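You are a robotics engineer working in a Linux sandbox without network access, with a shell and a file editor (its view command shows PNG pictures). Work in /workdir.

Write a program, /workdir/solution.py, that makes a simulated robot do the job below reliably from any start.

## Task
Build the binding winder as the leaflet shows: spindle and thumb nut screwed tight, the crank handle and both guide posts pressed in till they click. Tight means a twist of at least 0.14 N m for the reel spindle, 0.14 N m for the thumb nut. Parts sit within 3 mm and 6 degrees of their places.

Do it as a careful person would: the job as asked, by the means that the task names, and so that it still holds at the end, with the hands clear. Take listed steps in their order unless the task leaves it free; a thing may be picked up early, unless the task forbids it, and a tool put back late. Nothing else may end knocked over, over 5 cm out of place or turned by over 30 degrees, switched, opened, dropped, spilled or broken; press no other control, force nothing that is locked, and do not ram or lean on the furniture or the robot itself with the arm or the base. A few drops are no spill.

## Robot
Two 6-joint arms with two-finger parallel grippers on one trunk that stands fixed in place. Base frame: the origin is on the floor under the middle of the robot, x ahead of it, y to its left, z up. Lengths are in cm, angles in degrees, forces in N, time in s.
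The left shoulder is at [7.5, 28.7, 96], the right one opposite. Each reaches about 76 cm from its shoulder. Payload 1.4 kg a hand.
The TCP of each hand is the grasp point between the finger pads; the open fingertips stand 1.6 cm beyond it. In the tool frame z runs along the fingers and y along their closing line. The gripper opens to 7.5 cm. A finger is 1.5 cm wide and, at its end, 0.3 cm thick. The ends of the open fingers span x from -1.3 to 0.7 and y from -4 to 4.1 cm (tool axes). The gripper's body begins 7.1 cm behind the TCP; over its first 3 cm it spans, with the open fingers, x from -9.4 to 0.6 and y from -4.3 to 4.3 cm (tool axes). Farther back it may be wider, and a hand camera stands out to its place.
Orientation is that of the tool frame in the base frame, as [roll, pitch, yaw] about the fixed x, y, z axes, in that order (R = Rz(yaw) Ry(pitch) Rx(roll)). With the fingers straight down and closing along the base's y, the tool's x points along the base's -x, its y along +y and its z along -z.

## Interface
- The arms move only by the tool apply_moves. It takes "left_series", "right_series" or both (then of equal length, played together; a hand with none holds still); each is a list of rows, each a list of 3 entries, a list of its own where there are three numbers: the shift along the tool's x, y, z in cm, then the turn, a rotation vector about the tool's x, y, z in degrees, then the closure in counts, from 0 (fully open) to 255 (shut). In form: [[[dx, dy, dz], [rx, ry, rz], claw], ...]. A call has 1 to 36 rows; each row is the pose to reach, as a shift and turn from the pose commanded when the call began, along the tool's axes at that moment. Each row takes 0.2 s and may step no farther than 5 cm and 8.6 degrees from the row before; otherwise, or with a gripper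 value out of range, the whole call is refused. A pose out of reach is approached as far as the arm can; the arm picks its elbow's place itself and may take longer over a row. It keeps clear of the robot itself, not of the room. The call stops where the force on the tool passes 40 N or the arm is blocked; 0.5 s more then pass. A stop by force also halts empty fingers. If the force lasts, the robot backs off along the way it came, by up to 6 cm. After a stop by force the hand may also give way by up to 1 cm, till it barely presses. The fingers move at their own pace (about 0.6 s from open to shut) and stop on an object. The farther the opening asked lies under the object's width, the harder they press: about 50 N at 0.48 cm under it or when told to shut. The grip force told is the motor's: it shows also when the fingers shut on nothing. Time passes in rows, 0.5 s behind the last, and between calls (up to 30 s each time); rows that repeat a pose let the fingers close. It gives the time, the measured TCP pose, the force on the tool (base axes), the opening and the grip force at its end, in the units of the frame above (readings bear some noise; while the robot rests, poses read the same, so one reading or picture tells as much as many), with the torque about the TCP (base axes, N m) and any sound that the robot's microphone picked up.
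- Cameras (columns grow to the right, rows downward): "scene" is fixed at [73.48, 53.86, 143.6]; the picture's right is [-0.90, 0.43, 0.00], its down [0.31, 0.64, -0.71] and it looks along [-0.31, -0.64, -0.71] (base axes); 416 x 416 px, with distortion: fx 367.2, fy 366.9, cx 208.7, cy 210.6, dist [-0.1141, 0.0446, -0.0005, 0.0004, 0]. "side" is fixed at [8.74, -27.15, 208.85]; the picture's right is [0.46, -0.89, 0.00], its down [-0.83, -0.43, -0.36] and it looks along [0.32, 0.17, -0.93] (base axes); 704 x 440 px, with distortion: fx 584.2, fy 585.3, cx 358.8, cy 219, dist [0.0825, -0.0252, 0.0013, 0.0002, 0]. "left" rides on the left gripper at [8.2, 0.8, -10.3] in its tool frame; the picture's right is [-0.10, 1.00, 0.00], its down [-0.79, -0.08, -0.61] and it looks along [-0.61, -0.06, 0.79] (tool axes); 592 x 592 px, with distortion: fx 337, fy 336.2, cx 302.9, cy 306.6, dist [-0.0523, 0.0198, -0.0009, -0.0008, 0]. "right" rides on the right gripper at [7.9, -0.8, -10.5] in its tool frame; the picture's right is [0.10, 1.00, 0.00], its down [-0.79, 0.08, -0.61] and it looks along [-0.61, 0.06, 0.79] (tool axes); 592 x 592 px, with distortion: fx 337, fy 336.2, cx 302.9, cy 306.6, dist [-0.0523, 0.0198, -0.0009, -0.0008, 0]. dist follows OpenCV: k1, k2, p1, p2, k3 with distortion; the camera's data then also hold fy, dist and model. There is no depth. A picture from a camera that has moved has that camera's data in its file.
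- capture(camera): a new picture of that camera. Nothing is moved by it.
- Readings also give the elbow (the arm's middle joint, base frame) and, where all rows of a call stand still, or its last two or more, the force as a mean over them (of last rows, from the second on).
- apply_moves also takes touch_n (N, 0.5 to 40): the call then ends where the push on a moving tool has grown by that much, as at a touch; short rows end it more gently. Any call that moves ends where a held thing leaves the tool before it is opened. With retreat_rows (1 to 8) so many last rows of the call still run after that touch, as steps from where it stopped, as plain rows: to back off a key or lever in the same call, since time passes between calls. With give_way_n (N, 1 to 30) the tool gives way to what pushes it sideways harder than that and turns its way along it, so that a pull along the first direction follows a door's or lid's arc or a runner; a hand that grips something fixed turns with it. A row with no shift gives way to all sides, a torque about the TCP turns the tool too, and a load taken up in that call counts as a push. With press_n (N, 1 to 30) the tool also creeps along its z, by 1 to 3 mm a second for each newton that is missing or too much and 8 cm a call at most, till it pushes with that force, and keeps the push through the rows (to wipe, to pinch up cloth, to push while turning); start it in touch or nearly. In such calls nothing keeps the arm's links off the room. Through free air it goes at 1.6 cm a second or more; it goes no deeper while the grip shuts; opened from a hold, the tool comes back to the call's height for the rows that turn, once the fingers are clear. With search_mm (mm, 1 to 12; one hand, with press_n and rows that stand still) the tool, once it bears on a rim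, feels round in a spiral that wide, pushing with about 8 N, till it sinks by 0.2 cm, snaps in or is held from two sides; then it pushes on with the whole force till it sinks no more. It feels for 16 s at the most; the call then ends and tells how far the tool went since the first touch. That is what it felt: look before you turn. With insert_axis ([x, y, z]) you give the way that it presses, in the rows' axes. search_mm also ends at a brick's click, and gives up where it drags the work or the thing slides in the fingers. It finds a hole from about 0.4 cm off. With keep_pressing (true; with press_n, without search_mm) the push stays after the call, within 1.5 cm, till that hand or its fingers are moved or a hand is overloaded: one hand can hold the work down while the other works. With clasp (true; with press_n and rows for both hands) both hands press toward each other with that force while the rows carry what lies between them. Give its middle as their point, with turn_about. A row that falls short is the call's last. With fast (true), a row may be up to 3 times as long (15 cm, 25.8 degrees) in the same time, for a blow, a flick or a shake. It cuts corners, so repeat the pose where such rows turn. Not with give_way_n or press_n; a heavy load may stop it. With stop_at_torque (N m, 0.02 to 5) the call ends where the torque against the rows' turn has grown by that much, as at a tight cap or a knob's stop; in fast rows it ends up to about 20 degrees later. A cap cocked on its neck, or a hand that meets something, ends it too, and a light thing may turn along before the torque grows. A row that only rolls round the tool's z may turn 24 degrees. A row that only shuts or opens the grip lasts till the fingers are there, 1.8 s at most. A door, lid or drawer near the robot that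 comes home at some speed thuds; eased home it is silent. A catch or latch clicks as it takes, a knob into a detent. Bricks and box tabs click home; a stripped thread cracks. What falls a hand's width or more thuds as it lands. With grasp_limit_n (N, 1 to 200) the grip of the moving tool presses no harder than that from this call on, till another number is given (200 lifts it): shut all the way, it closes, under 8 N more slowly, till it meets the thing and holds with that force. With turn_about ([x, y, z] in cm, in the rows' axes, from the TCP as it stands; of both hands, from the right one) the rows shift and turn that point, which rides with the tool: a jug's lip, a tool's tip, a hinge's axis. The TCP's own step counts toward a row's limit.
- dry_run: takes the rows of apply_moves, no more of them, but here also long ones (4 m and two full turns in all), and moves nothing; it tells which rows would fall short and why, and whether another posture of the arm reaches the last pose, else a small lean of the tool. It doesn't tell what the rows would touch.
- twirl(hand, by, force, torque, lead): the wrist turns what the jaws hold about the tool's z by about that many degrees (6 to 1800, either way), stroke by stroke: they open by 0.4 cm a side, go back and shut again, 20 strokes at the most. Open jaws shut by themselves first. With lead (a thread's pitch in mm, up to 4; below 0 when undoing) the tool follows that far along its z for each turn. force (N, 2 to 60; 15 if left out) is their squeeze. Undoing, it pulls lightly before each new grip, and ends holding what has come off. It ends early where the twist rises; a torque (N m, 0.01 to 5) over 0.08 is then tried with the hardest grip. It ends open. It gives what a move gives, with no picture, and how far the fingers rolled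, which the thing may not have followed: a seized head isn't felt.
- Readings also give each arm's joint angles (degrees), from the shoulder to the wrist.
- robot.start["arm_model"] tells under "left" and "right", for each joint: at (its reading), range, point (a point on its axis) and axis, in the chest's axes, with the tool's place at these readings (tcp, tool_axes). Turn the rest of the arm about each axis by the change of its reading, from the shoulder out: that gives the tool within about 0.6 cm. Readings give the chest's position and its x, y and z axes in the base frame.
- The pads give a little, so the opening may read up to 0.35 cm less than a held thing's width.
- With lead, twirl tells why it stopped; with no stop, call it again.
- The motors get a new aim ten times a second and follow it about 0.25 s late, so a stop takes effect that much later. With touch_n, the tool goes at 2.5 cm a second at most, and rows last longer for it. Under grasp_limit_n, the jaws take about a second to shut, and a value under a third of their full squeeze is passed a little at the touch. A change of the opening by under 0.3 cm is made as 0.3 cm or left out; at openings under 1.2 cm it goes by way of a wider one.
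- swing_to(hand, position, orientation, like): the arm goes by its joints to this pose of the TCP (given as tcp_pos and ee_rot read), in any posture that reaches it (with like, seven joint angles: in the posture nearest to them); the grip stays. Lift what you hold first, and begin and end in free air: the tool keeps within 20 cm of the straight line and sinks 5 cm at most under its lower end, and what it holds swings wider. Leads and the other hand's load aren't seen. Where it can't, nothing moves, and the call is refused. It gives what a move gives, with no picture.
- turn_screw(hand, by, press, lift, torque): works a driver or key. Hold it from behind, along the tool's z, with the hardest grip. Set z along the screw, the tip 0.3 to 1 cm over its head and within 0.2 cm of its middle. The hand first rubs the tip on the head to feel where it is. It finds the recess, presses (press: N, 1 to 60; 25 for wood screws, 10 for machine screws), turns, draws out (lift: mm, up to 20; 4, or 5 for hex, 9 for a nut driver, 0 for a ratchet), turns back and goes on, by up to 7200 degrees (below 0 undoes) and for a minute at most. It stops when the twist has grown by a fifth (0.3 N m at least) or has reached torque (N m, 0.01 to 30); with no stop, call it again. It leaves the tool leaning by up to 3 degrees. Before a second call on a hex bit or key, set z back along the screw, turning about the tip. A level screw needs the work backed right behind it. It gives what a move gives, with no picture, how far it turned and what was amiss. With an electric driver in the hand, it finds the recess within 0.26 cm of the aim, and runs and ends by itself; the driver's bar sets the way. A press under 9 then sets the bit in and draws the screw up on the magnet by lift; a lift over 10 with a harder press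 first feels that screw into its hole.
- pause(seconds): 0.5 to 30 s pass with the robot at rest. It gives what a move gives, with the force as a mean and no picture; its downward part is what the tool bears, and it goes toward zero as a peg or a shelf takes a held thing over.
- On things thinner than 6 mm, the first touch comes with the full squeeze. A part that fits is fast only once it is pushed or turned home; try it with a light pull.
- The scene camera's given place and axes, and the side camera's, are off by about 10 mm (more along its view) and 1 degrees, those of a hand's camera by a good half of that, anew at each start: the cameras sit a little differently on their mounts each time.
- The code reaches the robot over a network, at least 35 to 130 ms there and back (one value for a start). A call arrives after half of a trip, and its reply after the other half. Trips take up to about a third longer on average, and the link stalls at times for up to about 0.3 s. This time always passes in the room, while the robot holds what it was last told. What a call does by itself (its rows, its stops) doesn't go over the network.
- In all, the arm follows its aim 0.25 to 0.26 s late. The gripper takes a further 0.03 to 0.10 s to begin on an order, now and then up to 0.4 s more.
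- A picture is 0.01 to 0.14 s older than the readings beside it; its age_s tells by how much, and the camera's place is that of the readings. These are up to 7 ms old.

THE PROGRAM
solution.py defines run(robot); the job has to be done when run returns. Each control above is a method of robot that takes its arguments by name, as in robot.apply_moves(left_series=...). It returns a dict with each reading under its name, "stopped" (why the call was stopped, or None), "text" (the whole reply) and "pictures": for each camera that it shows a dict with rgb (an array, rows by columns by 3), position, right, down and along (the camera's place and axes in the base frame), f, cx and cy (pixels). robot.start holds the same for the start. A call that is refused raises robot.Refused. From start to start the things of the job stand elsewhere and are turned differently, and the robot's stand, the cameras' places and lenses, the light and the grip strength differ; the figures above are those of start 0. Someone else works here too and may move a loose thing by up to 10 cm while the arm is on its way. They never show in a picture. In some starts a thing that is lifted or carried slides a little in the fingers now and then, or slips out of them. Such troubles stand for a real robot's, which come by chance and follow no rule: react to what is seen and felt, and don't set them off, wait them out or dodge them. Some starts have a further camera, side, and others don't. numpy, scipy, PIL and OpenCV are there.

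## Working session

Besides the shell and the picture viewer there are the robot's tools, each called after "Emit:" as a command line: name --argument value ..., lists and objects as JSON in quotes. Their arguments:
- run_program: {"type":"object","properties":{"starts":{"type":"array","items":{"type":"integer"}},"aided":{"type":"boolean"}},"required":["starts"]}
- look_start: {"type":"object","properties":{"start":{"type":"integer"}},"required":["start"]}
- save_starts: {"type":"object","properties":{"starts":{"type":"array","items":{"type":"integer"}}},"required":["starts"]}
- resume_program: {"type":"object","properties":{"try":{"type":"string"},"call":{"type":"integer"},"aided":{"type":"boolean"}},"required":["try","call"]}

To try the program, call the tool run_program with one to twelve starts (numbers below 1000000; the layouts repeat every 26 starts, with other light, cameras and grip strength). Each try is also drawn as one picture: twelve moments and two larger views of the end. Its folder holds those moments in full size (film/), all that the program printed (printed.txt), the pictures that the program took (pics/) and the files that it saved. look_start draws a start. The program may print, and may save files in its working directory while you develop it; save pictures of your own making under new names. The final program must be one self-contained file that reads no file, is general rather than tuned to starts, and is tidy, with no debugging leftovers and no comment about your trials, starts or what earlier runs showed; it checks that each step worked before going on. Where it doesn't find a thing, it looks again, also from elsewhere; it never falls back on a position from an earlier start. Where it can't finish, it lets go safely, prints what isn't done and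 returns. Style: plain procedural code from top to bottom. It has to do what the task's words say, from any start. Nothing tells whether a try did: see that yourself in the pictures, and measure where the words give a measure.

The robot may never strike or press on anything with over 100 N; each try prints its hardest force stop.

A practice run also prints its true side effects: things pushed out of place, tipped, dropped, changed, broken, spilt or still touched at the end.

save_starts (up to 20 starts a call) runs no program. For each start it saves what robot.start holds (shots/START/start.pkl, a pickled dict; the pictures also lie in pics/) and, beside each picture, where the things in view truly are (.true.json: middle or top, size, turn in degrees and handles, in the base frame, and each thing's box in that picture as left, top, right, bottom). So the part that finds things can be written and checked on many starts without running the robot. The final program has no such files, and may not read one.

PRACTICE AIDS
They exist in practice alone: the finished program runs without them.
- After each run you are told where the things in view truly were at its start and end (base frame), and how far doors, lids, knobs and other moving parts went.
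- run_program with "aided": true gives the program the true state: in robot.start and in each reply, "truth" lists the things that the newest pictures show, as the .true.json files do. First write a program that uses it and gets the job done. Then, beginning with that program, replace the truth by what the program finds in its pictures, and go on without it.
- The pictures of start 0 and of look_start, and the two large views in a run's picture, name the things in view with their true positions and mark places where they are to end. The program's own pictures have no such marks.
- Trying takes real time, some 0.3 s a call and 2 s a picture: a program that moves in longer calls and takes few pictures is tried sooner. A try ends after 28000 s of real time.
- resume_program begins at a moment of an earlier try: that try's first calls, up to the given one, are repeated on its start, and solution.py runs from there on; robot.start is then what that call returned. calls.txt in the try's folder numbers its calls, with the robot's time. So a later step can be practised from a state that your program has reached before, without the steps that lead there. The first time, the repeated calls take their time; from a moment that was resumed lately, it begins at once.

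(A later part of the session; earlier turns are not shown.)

```bash
cd /workdir && ls -la . src runs && wc -l src/* x_*.py && cat mk.sh
```

```text
.:
total 365008
drwxr-xr-x  8 agent agent      4096 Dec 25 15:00 .
drwxr-xr-x 22 root  root       4096 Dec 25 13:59 ..
-rw-r--r--  1 agent agent      1406 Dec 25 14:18 body.py
-rw-r--r--  1 agent agent    167843 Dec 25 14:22 cal1.pkl
-rw-r--r--  1 agent agent       966 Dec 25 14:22 cal1.py
-rw-r--r--  1 agent agent      1661 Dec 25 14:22 cal2.py
-rw-r--r--  1 agent agent      2383 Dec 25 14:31 cal3.pkl
-rw-r--r--  1 agent agent      1579 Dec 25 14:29 cal3.py
-rw-r--r--  1 agent agent     62237 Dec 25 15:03 core.py
-rw-r--r--  1 agent agent      1545 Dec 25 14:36 dbg.py
-rw-r--r--  1 agent agent      2091 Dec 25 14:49 dims.py
-rw-r--r--  1 agent agent       677 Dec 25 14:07 kin.py
-rw-r--r--  1 agent agent      1992 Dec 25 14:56 lg.py
-rw-r--r--  1 agent agent      4476 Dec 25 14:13 lib0.py
-rwxr-xr-x  1 agent agent       226 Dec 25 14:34 mk.sh
-rw-r--r--  1 agent agent       662 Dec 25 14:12 mont.py
drwxr-xr-x  2 agent agent      4096 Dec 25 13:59 pics
-rw-r--r--  1 agent agent      1137 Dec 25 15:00 plot.py
-rw-r--r--  1 agent agent       701 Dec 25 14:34 replay.py
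drwxr-xr-x 15 agent agent      4096 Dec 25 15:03 runs
drwxr-xr-x 28 agent agent      4096 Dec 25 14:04 shots
-rw-r--r--  1 agent agent     68469 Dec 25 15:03 solution.py
drwxr-xr-x  2 agent agent      4096 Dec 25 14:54 src
drwxr-xr-x  3 agent agent      4096 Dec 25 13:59 start0
-rw-r--r--  1 agent agent       575 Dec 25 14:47 sv.py
-rw-r--r--  1 agent agent       689 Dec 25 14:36 t1.py
-rw-r--r--  1 agent agent       716 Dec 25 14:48 t2.py
-rw-r--r--  1 agent agent       966 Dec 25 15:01 t3.py
-rw-r--r--  1 agent agent      1383 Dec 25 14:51 t4.py
-rw-r--r--  1 agent agent       302 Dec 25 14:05 tr.py
drwxr-xr-x  2 agent agent      4096 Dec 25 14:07 v
-rw-r--r--  1 agent agent 373310587 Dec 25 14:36 v4.pkl
-rw-r--r--  1 agent agent      5762 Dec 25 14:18 vis.py
-rw-r--r--  1 agent agent      4594 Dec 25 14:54 x_dbg.py
-rw-r--r--  1 agent agent      1638 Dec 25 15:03 x_e.py
-rw-r--r--  1 agent agent       605 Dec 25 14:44 x_survey.py

runs:
total 60
drwxr-xr-x 15 agent agent 4096 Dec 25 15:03 .
drwxr-xr-x  8 agent agent 4096 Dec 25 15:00 ..
drwxr-xr-x  3 agent agent 4096 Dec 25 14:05 003_start10
drwxr-xr-x  4 agent agent 4096 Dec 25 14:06 004_start4
drwxr-xr-x  4 agent agent 4096 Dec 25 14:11 005_start4
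drwxr-xr-x  4 agent agent 4096 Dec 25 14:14 006_start4
drwxr-xr-x  4 agent agent 4096 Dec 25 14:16 007_start4
drwxr-xr-x  4 agent agent 4096 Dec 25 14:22 008_start11
drwxr-xr-x  4 agent agent 4096 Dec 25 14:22 008_start19
drwxr-xr-x  4 agent agent 4096 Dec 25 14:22 008_start4
drwxr-xr-x  4 agent agent 4096 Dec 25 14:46 009_start0
drwxr-xr-x  4 agent agent 4096 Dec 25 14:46 009_start9
drwxr-xr-x  4 agent agent 4096 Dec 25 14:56 010_start4
drwxr-xr-x  4 agent agent 4096 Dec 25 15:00 011_start4
drwxr-xr-x  4 agent agent 4096 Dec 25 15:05 012_start11

src:
total 88
drwxr-xr-x 2 agent agent  4096 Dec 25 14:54 .
drwxr-xr-x 8 agent agent  4096 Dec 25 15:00 ..
-rw-r--r-- 1 agent agent  2969 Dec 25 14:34 a_head.py
-rw-r--r-- 1 agent agent 13082 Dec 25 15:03 b_arm.py
-rw-r--r-- 1 agent agent  6844 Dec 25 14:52 c_shapes.py
-rw-r--r-- 1 agent agent 10346 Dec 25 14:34 d_grid.py
-rw-r--r-- 1 agent agent  4939 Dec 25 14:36 e_fit.py
-rw-r--r-- 1 agent agent  5694 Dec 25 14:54 f_space.py
-rw-r--r-- 1 agent agent  8821 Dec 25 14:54 g_survey.py
-rw-r--r-- 1 agent agent  5951 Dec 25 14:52 h_plan.py
-rw-r--r-- 1 agent agent  3591 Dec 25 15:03 i_act.py
  108 src/a_head.py
  281 src/b_arm.py
  131 src/c_shapes.py
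  211 src/d_grid.py
  102 src/e_fit.py
  122 src/f_space.py
  163 src/g_survey.py
  106 src/h_plan.py
   82 src/i_act.py
  129 x_dbg.py
   36 x_e.py
   22 x_survey.py
 1493 total
#!/bin/bash
# usage: mk.sh [extra files]  -> solution.py ; core.py is the same without extras
cd /workdir; cat src/*.py > core.py; cat src/*.py "$@" > solution.py; python3 -c "import ast;ast.parse(open('solution.py').read())"
```

```bash
cd /workdir && cat src/a_head.py src/b_arm.py
```

```text
"""Builds the binding winder: spindle, spacer, flanges, roll, nut, crank handle and guide posts.

Lengths are in cm, angles in degrees. The grid of the cutting mat is the reference for everything:
each hand picture is located on it, which also calibrates the arm that carries the camera.
"""
from types import SimpleNamespace

import cv2
import numpy as np
from scipy.ndimage import gaussian_filter, map_coordinates
from scipy.optimize import least_squares
from scipy.spatial import ConvexHull, cKDTree
from scipy.spatial.transform import Rotation

HANDS = ("left", "right")
OTHER = {"left": "right", "right": "left"}
SIDE = {"left": 1, "right": -1}
UP = np.array([0.0, 0.0, 1.0])
MAT_Z = 74.3
MAT_HALF = np.array([18.5, 38.0])
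CELL = 2.54

world = SimpleNamespace()


class Trouble(Exception):
    """A step did not work."""


# ---------------------------------------------------------------- poses

def spin(axis, angle):
    """Rotation matrices about the x, y or z axis."""
    a = np.radians(np.asarray(angle, float))
    R = np.zeros(a.shape + (3, 3))
    i, j = (axis + 1) % 3, (axis + 2) % 3
    R[..., axis, axis] = 1
    R[..., i, i] = R[..., j, j] = np.cos(a)
    R[..., j, i] = np.sin(a)
    R[..., i, j] = -np.sin(a)
    return R


def rot(vector):
    return Rotation.from_rotvec(np.asarray(vector, float), degrees=True).as_matrix()


def rotvec(R):
    return Rotation.from_matrix(R).as_rotvec(degrees=True)


def pose(p=(0, 0, 0), R=np.eye(3)):
    p, R = np.asarray(p, float), np.asarray(R, float)
    T = np.zeros(np.broadcast_shapes(p.shape[:-1], R.shape[:-2]) + (4, 4))
    T[..., :3, :3], T[..., :3, 3], T[..., 3, 3] = R, p, 1
    return T


def inv(T):
    return np.linalg.inv(T)


def carry(T, points):
    return np.asarray(points, float) @ np.swapaxes(T[..., :3, :3], -1, -2) + (T[:3, 3] if T.ndim == 2 else T[..., None, :3, 3])


def shifted(T, by):
    return pose(by) @ T


def nudged(T, d):
    """T turned about its own origin by d[:3] and shifted by d[3:], both in world axes."""
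    return pose(T[..., :3, 3] + d[..., 3:], rot(d[..., :3]) @ T[..., :3, :3])


def gap_between(A, B):
    """The nudge that takes B to A."""
    turn = A[..., :3, :3] @ np.swapaxes(B[..., :3, :3], -1, -2)
    return np.concatenate([rotvec(turn.reshape(-1, 3, 3)).reshape(turn.shape[:-1]), A[..., :3, 3] - B[..., :3, 3]], -1)


def turned(T, point, vector):
    return pose(point, rot(vector)) @ pose(-np.asarray(point, float)) @ T


def norm(v):
    return np.linalg.norm(v, axis=-1)


def unit(v):
    return v / np.maximum(norm(v), 1e-9)[..., None]


def wrap(angle):
    return (angle + 180) % 360 - 180


def heading(v):
    return np.degrees(np.arctan2(v[..., 1], v[..., 0]))


def tilt(T):
    return np.degrees(np.arccos(np.clip(T[2, 2], -1, 1)))


def tool_axes(azimuth, pitch):
    """Fingers leaning by pitch from straight down toward azimuth, closing along a level line."""
    return spin(2, azimuth) @ spin(1, 180 - np.asarray(pitch, float))


# ---------------------------------------------------------------- the arms

# The error model of an arm: joint offsets, sag per N m, play, shoulder mount, camera mount.
ERROR_MEAN = np.array([0, 0, 0, 0, 0, 0, 0, .05, .05, .5, .55, .03, -.16, -.06, -.03, -.04, -.1, -.1,
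                       0, -.8, 0, 0, 0, -.3, 0, 0, 0, 0, 0, 0])
ERROR_SPREAD = np.array([.01, .6, 1, 2.5, 1.2, 2.5, .001, .02, .06, .12, .15, .03, .03, .02, .02, .02, .03, .03,
                         .5, .6, 1.2, 2, 2, .5, .7, .7, .7, .6, .6, .6])
JOINT_NOISE = np.array([.07, .04, .04, .06, .07, .07])
LAG_MEAN = np.array([1, 1, 1, 1, 1, 1, 0, 0, -.15, 0, 0, 0, 0, -.01, 0, -.4, -.85, 0, .4])
LAG_SPREAD = np.array([.2, .1, .15, .15, .15, .2, .05, .15, .15, .15, .1, .1, 0, .02, .02, .3, .3, 0, .4])
RIPPLE = np.array([.12, .16, .26, .22, .14, .17])
STIFFNESS = np.radians([80, 80, 80, 10, 10, 10])


def shoulder(hand):
    return np.array([6.0, 30.0 * SIDE[hand], 96.0])


def chain(hand, q):
    """Tool poses, points on the joints' axes and those axes, for joint angles q."""
    q = np.asarray(q, float)
    A = spin(2, q[..., 0])
    B = A @ spin(1, q[..., 1])
    C = B @ spin(1, q[..., 2] - 90)
    D = C @ spin(1, q[..., 3])
    E = D @ spin(2, q[..., 4])
    R = E @ spin(0, q[..., 5]) @ spin(1, 90)
    top = shoulder(hand) + 2 * A[..., 0]
    elbow = top + 26.4 * B[..., 2]
    wrist = elbow + C @ [24.5, 0, 6]
    neck = wrist + 7.4 * D[..., 0]
    points = np.stack([top - 2 * A[..., 0], top, elbow, wrist, neck, neck], -2)
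    axes = np.stack([A[..., 2], A[..., 1], A[..., 1], A[..., 1], D[..., 2], E[..., 0]], -2)
    return pose(neck + R @ [4.4, 0, 16.635], R), points, axes


def solve(hand, T):
    """Joint angles for tool poses, and how many degrees are left to the nearest limit."""
    R = T[..., :3, :3]
    w = T[..., :3, 3] - R @ [4.4, 0, 16.635] - shoulder(hand)
    q1 = heading(w)
    M = spin(2, -q1) @ R
    z, x = M[..., 2], M[..., 0]
    dip = np.arctan2(-z[..., 2], z[..., 0])
    dip = np.where(dip < -np.pi / 2, dip + 2 * np.pi, dip)
    out, high = norm(w[..., :2]) - 2 - 7.4 * np.cos(dip), w[..., 2] + 7.4 * np.sin(dip)
    span = np.hypot(out, high)
    bend = np.arccos(np.clip((span ** 2 - 26.4 ** 2 - 25.224 ** 2) / (2 * 26.4 * 25.224), -1, 1))
    q2 = np.degrees(np.arctan2(out, high) - np.arctan2(25.224 * np.sin(bend), 26.4 + 25.224 * np.cos(bend)))
    q3 = np.degrees(bend) + 13.76
    x0 = np.stack([-np.sin(dip), 0 * dip, -np.cos(dip)], -1)
    roll = np.arctan2((x * np.cross(z, x0)).sum(-1), (x * x0).sum(-1))
    q = np.stack([q1, q2, q3, np.degrees(dip) + 90 - q2 - q3, np.degrees(np.arcsin(np.clip(z[..., 1], -1, 1))), np.degrees(roll)], -1)
    room = np.min([(51.62 - span) * 5, 165 - q3, 88 - abs(q[..., 3]), 75 - abs(q[..., 4]), 118 - abs(q[..., 5]), 100 - abs(q1), q2 + 45], axis=0)
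    return q, room


def jacobian(hand, q, point=None):
    """Turn (degrees) and shift (cm) of a point on the tool per degree of each joint."""
    T, points, axes = chain(hand, q)
    point = T[:3, 3] if point is None else point
    return np.vstack([axes.T, np.radians(np.cross(axes, point - points)).T])


def weight_torques(hand, q):
    """Roughly what gravity asks of each joint, in N m."""
    T, points, axes = chain(hand, q)
    hand_mass = T[..., :3, 3] - T[..., :3, :3] @ [2.4, 0, 7.6]
    places = np.stack([points[..., 2, :], points[..., 3, :], hand_mass], -2)
    beyond = np.array([[0, 0, 0], [1.2, 1.1, 1], [0, 1.1, 1], [0, 0, 1], [0, 0, 1], [0, 0, 1]])
    levers = beyond @ places - beyond.sum(1)[:, None] * points
    return -0.098 * (np.cross(levers, UP) * axes).sum(-1)


def true_tool(hand, q, side, x):
    """Where the tool really is at joint readings q, with the play taken up to that side."""
    T = chain(hand, q + x[..., :6] + x[..., 6:12] * weight_torques(hand, q) + x[..., 12:18] * side)[0]
    return shoulder_error(hand, x) @ T


def shoulder_error(hand, x):
    return pose(shoulder(hand) + x[..., 21:24], rot(x[..., 18:21])) @ pose(-shoulder(hand))


def camera_mount(hand, x):
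    return nudged(world.arm[hand].mount, x[..., 24:30])


def joints_for(hand, T):
    """The joint readings at which the tool really is at T, and the room left to the limits."""
    x = world.arm[hand].error
    q, room = solve(hand, inv(shoulder_error(hand, x)) @ T)
    q = q - x[:6] - x[6:12] * weight_torques(hand, q)
    return q, np.minimum(room, np.minimum(118 - abs(q[..., 5]), 88 - abs(q[..., 3])))


def tool(hand):
    arm = world.arm[hand]
    return true_tool(hand, arm.q + arm.slack, arm.side, arm.error)


def read_pose(reply, hand):
    return pose(reply[hand + "_tcp_pos"], Rotation.from_euler("xyz", reply[hand + "_ee_rot"], degrees=True).as_matrix())


def read_joints(reply, hand):
    """The joint readings, sharpened by the finer reading of the tool's place."""
    q = (np.array(reply[hand + "_joint angles"])[[0, 1, 3, 4, 5, 6]] - [0, 0, 0, 0, 90, 0])
    q = q * [-SIDE[hand], 1, 1, 1, SIDE[hand], -SIDE[hand]]
    weight = 1 / np.array([.035] * 3 + [.006] * 3)
    A = np.vstack([jacobian(hand, q) * weight[:, None], np.eye(6) / .03])
    b = np.r_[gap_between(read_pose(reply, hand), chain(hand, q)[0]) * weight, np.zeros(6)]
    return q + np.linalg.lstsq(A, b, rcond=None)[0]


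def take_readings(reply):
    for hand, arm in world.arm.items():
        if hand + "_tcp_pos" in reply:
            q = read_joints(reply, hand)
            arm.side = np.clip(arm.side + (q - arm.q) / .17, -1, 1)
            arm.slack = arm.slack * np.exp(-np.abs(q - arm.q) / [1, 6, 6, 6, 1, 1])
            arm.q, arm.gap = q, reply[hand + "_finger_gap"]
            arm.force = np.array(reply[hand + "_force"])
    world.reply = reply


def wake(robot):
    world.robot, world.arm = robot, {}
    for hand in HANDS:
        T, q = read_pose(robot.start, hand), read_joints(robot.start, hand)
        world.arm[hand] = SimpleNamespace(
            q=q, aim=q.copy(), side=np.zeros(6), slack=np.zeros(6), lead=np.zeros(6),
            lag=LAG_MEAN.copy(), lag_spread=np.diag(LAG_SPREAD ** 2), opening=7.5, held=None, grip=None, error=ERROR_MEAN.copy(), spread=np.diag(ERROR_SPREAD ** 2), sights=[],
            mount=inv(T) @ make_view(robot.start["pictures"][hand]).T)
    take_readings(robot.start)


def push_terms(hand, q, point=None):
    """By how much each joint's aim must lie ahead per N of push at a point of the tool."""
    return np.degrees(jacobian(hand, q, point)[3:].T) / 100 / STIFFNESS[:, None]


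def lag_terms(hand, q, lead):
    """What makes the joints trail their aims: friction, bias, the arm's weight and that of the held part."""
    load = weight_torques(hand, q)
    friction = np.array([.31, .5, 1, .72, .63, .7]) + np.array([0, .085, 0, .15, .4, 0]) * np.abs(load)
    return np.column_stack([np.diag(lead * friction), np.eye(6), np.diag(load), push_terms(hand, q)[:, 2] * (world.arm[hand].held is not None)])


def learn_lag(hand, sliding):
    arm = world.arm[hand]
    H = lag_terms(hand, arm.q, arm.lead)[sliding]
    arm.lag_spread = arm.lag_spread + np.diag((LAG_SPREAD / 12) ** 2)
    gain = arm.lag_spread @ H.T @ np.linalg.inv(H @ arm.lag_spread @ H.T + np.diag(RIPPLE[sliding] ** 2))
    arm.lag = arm.lag + gain @ np.clip((arm.aim - arm.q)[sliding] - H @ arm.lag, -1, 1)
    arm.lag_spread = arm.lag_spread - gain @ H @ arm.lag_spread


def send(hand, aims, openings, **options):
    """Plays joint aims, one per row."""
    arm = world.arm[hand]
    path, gaps = [arm.aim], [arm.opening]
    for aim, opening in zip(aims, np.broadcast_to(openings, len(aims))):
        step = gap_between(chain(hand, aim)[0], chain(hand, path[-1])[0])
        count = int(max(norm(step[:3]) / 7.5, norm(step[3:]) / 4.3)) + 1
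        path += list(np.linspace(path[-1], aim, count + 1)[1:])
        gaps += [opening] * count
    world.heard = ""
    for first in range(1, len(path), 36):
        T = inv(chain(hand, arm.aim)[0]) @ chain(hand, path[first:first + 36])[0]
        rows = [[t[:3, 3].tolist(), rotvec(t[:3, :3]).tolist(), int(round(255 - 34 * np.clip(gap, 0, 7.5)))]
                for t, gap in zip(T, gaps[first:])]
        reply = world.robot.apply_moves(**{hand + "_series": rows}, **options)
        arm.aim, arm.opening = path[first + len(rows) - 1], gaps[first + len(rows) - 1]
        take_readings(reply)
        world.heard += str(reply.get("sound", ""))
        if reply["stopped"]:
            print("stopped:", reply["stopped"])
            return False
    return True


def aims_for(hand, path, push=None):
    """Aims for a path of joint readings: ahead by the lag, and by what a push (N) needs."""
    arm, aims = world.arm[hand], []
    before = arm.q
    for q, force in zip(path, np.broadcast_to(0.0 if push is None else push, (len(path), 3))):
        arm.lead = np.clip(arm.lead * np.where(np.abs(q - before) > 1e-4, 1, .5) + (q - before) / .05, -1, 1)
        aims.append(q + lag_terms(hand, q, arm.lead) @ arm.lag + push_terms(hand, q) @ force)
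        before = q
    return np.array(aims)


def drive(hand, path, opening=None, push=None, **options):
    """Follows joint readings, one per row."""
    arm = world.arm[hand]
    start, side = arm.q, arm.side
    for step in np.diff(np.vstack([start, path]), axis=0):
        side = np.clip(side + step / .17, -1, 1)
    done = send(hand, aims_for(hand, path, push), arm.opening if opening is None else opening, **options)
    arm.side = np.where(np.abs(path - start).max(0) > 1, side, arm.side)
    if done and push is None:
        learn_lag(hand, (np.abs(arm.lead) == 1) & (((arm.q - start) * arm.lead > .15) | ((path[-1] - arm.q) * arm.lead > 0)))
    return done


def paced(hand, path, speed, ease=True):
    """The joint path in rows of at most speed cm, slowing down toward its end."""
    path = np.asarray(path)
    T = chain(hand, path)[0]
    steps = gap_between(T[1:], T[:-1])
    length = np.r_[0, np.cumsum(np.max([norm(steps[:, 3:]), norm(steps[:, :3]) / 2, np.abs(np.diff(path, axis=0)).max(1) / 2.5], axis=0) + 1e-9)]
    marks, step = [length[-1]], min(speed, .12) if ease else speed
    while marks[-1] - step > .3 * step:
        marks.append(marks[-1] - step)
        step = min(speed, step * 1.5, max(.6, .6 * marks[-1]))
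    return np.column_stack([np.interp(marks[::-1], length, column) for column in path.T])


def line(A, B):
    """Poses along the straight way from A to B."""
    d = gap_between(B, A)
    count = int(max(norm(d[3:]), norm(d[:3]) / 3)) + 2
    return nudged(A, np.linspace(0, 1, count + 1)[:, None] * d)


def joint_path(hand, poses):
    """Joint readings along tool poses, starting from the present ones and allowing for the play."""
    arm = world.arm[hand]
    path, room = joints_for(hand, np.asarray(poses))
    if room[1:].min() < min(0, room[0]) - .2:
        raise Trouble("out of reach")
    side = arm.side
    for i in range(1, len(path)):
        side = np.clip(side + (path[i] - path[i - 1] + (arm.error[12:18] * side + arm.slack) * -(i > 1)) / .17, -1, 1)
        path[i] -= arm.error[12:18] * side + arm.slack
    path[0] = arm.q
    return path


def glide(hand, goal, speed=1.0, **options):
    """Takes the tool straight to a pose."""
    return drive(hand, paced(hand, joint_path(hand, line(tool(hand), goal)), speed), **options)


def set_fingers(hand, opening, force=None, rows=4):
    options = {} if force is None else {"grasp_limit_n": force}
    return send(hand, [world.arm[hand].aim] * rows, opening, **options)


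def sinking(hand, point):
    """The way a point on the tool goes per cm that the shoulder alone lowers it, and the degrees that takes."""
    way = jacobian(hand, world.arm[hand].q, point)[3:, 1]
    return way / -way[2], -1 / way[2]


def home_in(hand, goal, point, tolerance=.05, high=0.0, height_tolerance=.2):
    """Brings the tool near a pose by small moves of few joints; what counts most is where the given point of it is sideways.

    With high, it stops that far above, such that the shoulder alone will lower it onto the pose."""
    arm, local = world.arm[hand], carry(inv(goal), point)
    for attempt in range(12):
        here = carry(tool(hand), local)
        down = sinking(hand, here)[0]
        W = np.diag(1 / np.array([1.0, 1.0, 2.5, tolerance, tolerance, height_tolerance]))
        W[3:5, 5] = down[:2] / tolerance * (high > 0)
        miss = W @ np.r_[gap_between(goal, tool(hand))[:3], point - high * down - here]
        if max(norm(miss[:2]), abs(miss[2]), norm(miss[3:5]), abs(miss[5])) < 1 + attempt / 12:
            return attempt
        J, best = W @ jacobian(hand, arm.q, here), (np.inf, None)
        for choice in range(1, 64):
            moving = (choice >> np.arange(6)) & 1
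            A = J * moving
            step = np.linalg.solve(A.T @ A + np.eye(6) * .3, A.T @ miss)
            best = min(best, (((miss - A @ step) ** 2).sum() + .3 * (step ** 2).sum() + ((.6 * A * RIPPLE) ** 2).sum(), step), key=lambda b: b[0])
        step = best[1]
        step = step - arm.error[12:18] * (np.sign(step) - arm.side) * (step != 0)
        drive(hand, arm.q + np.outer([.5, .85, 1], step))
    return -1
```

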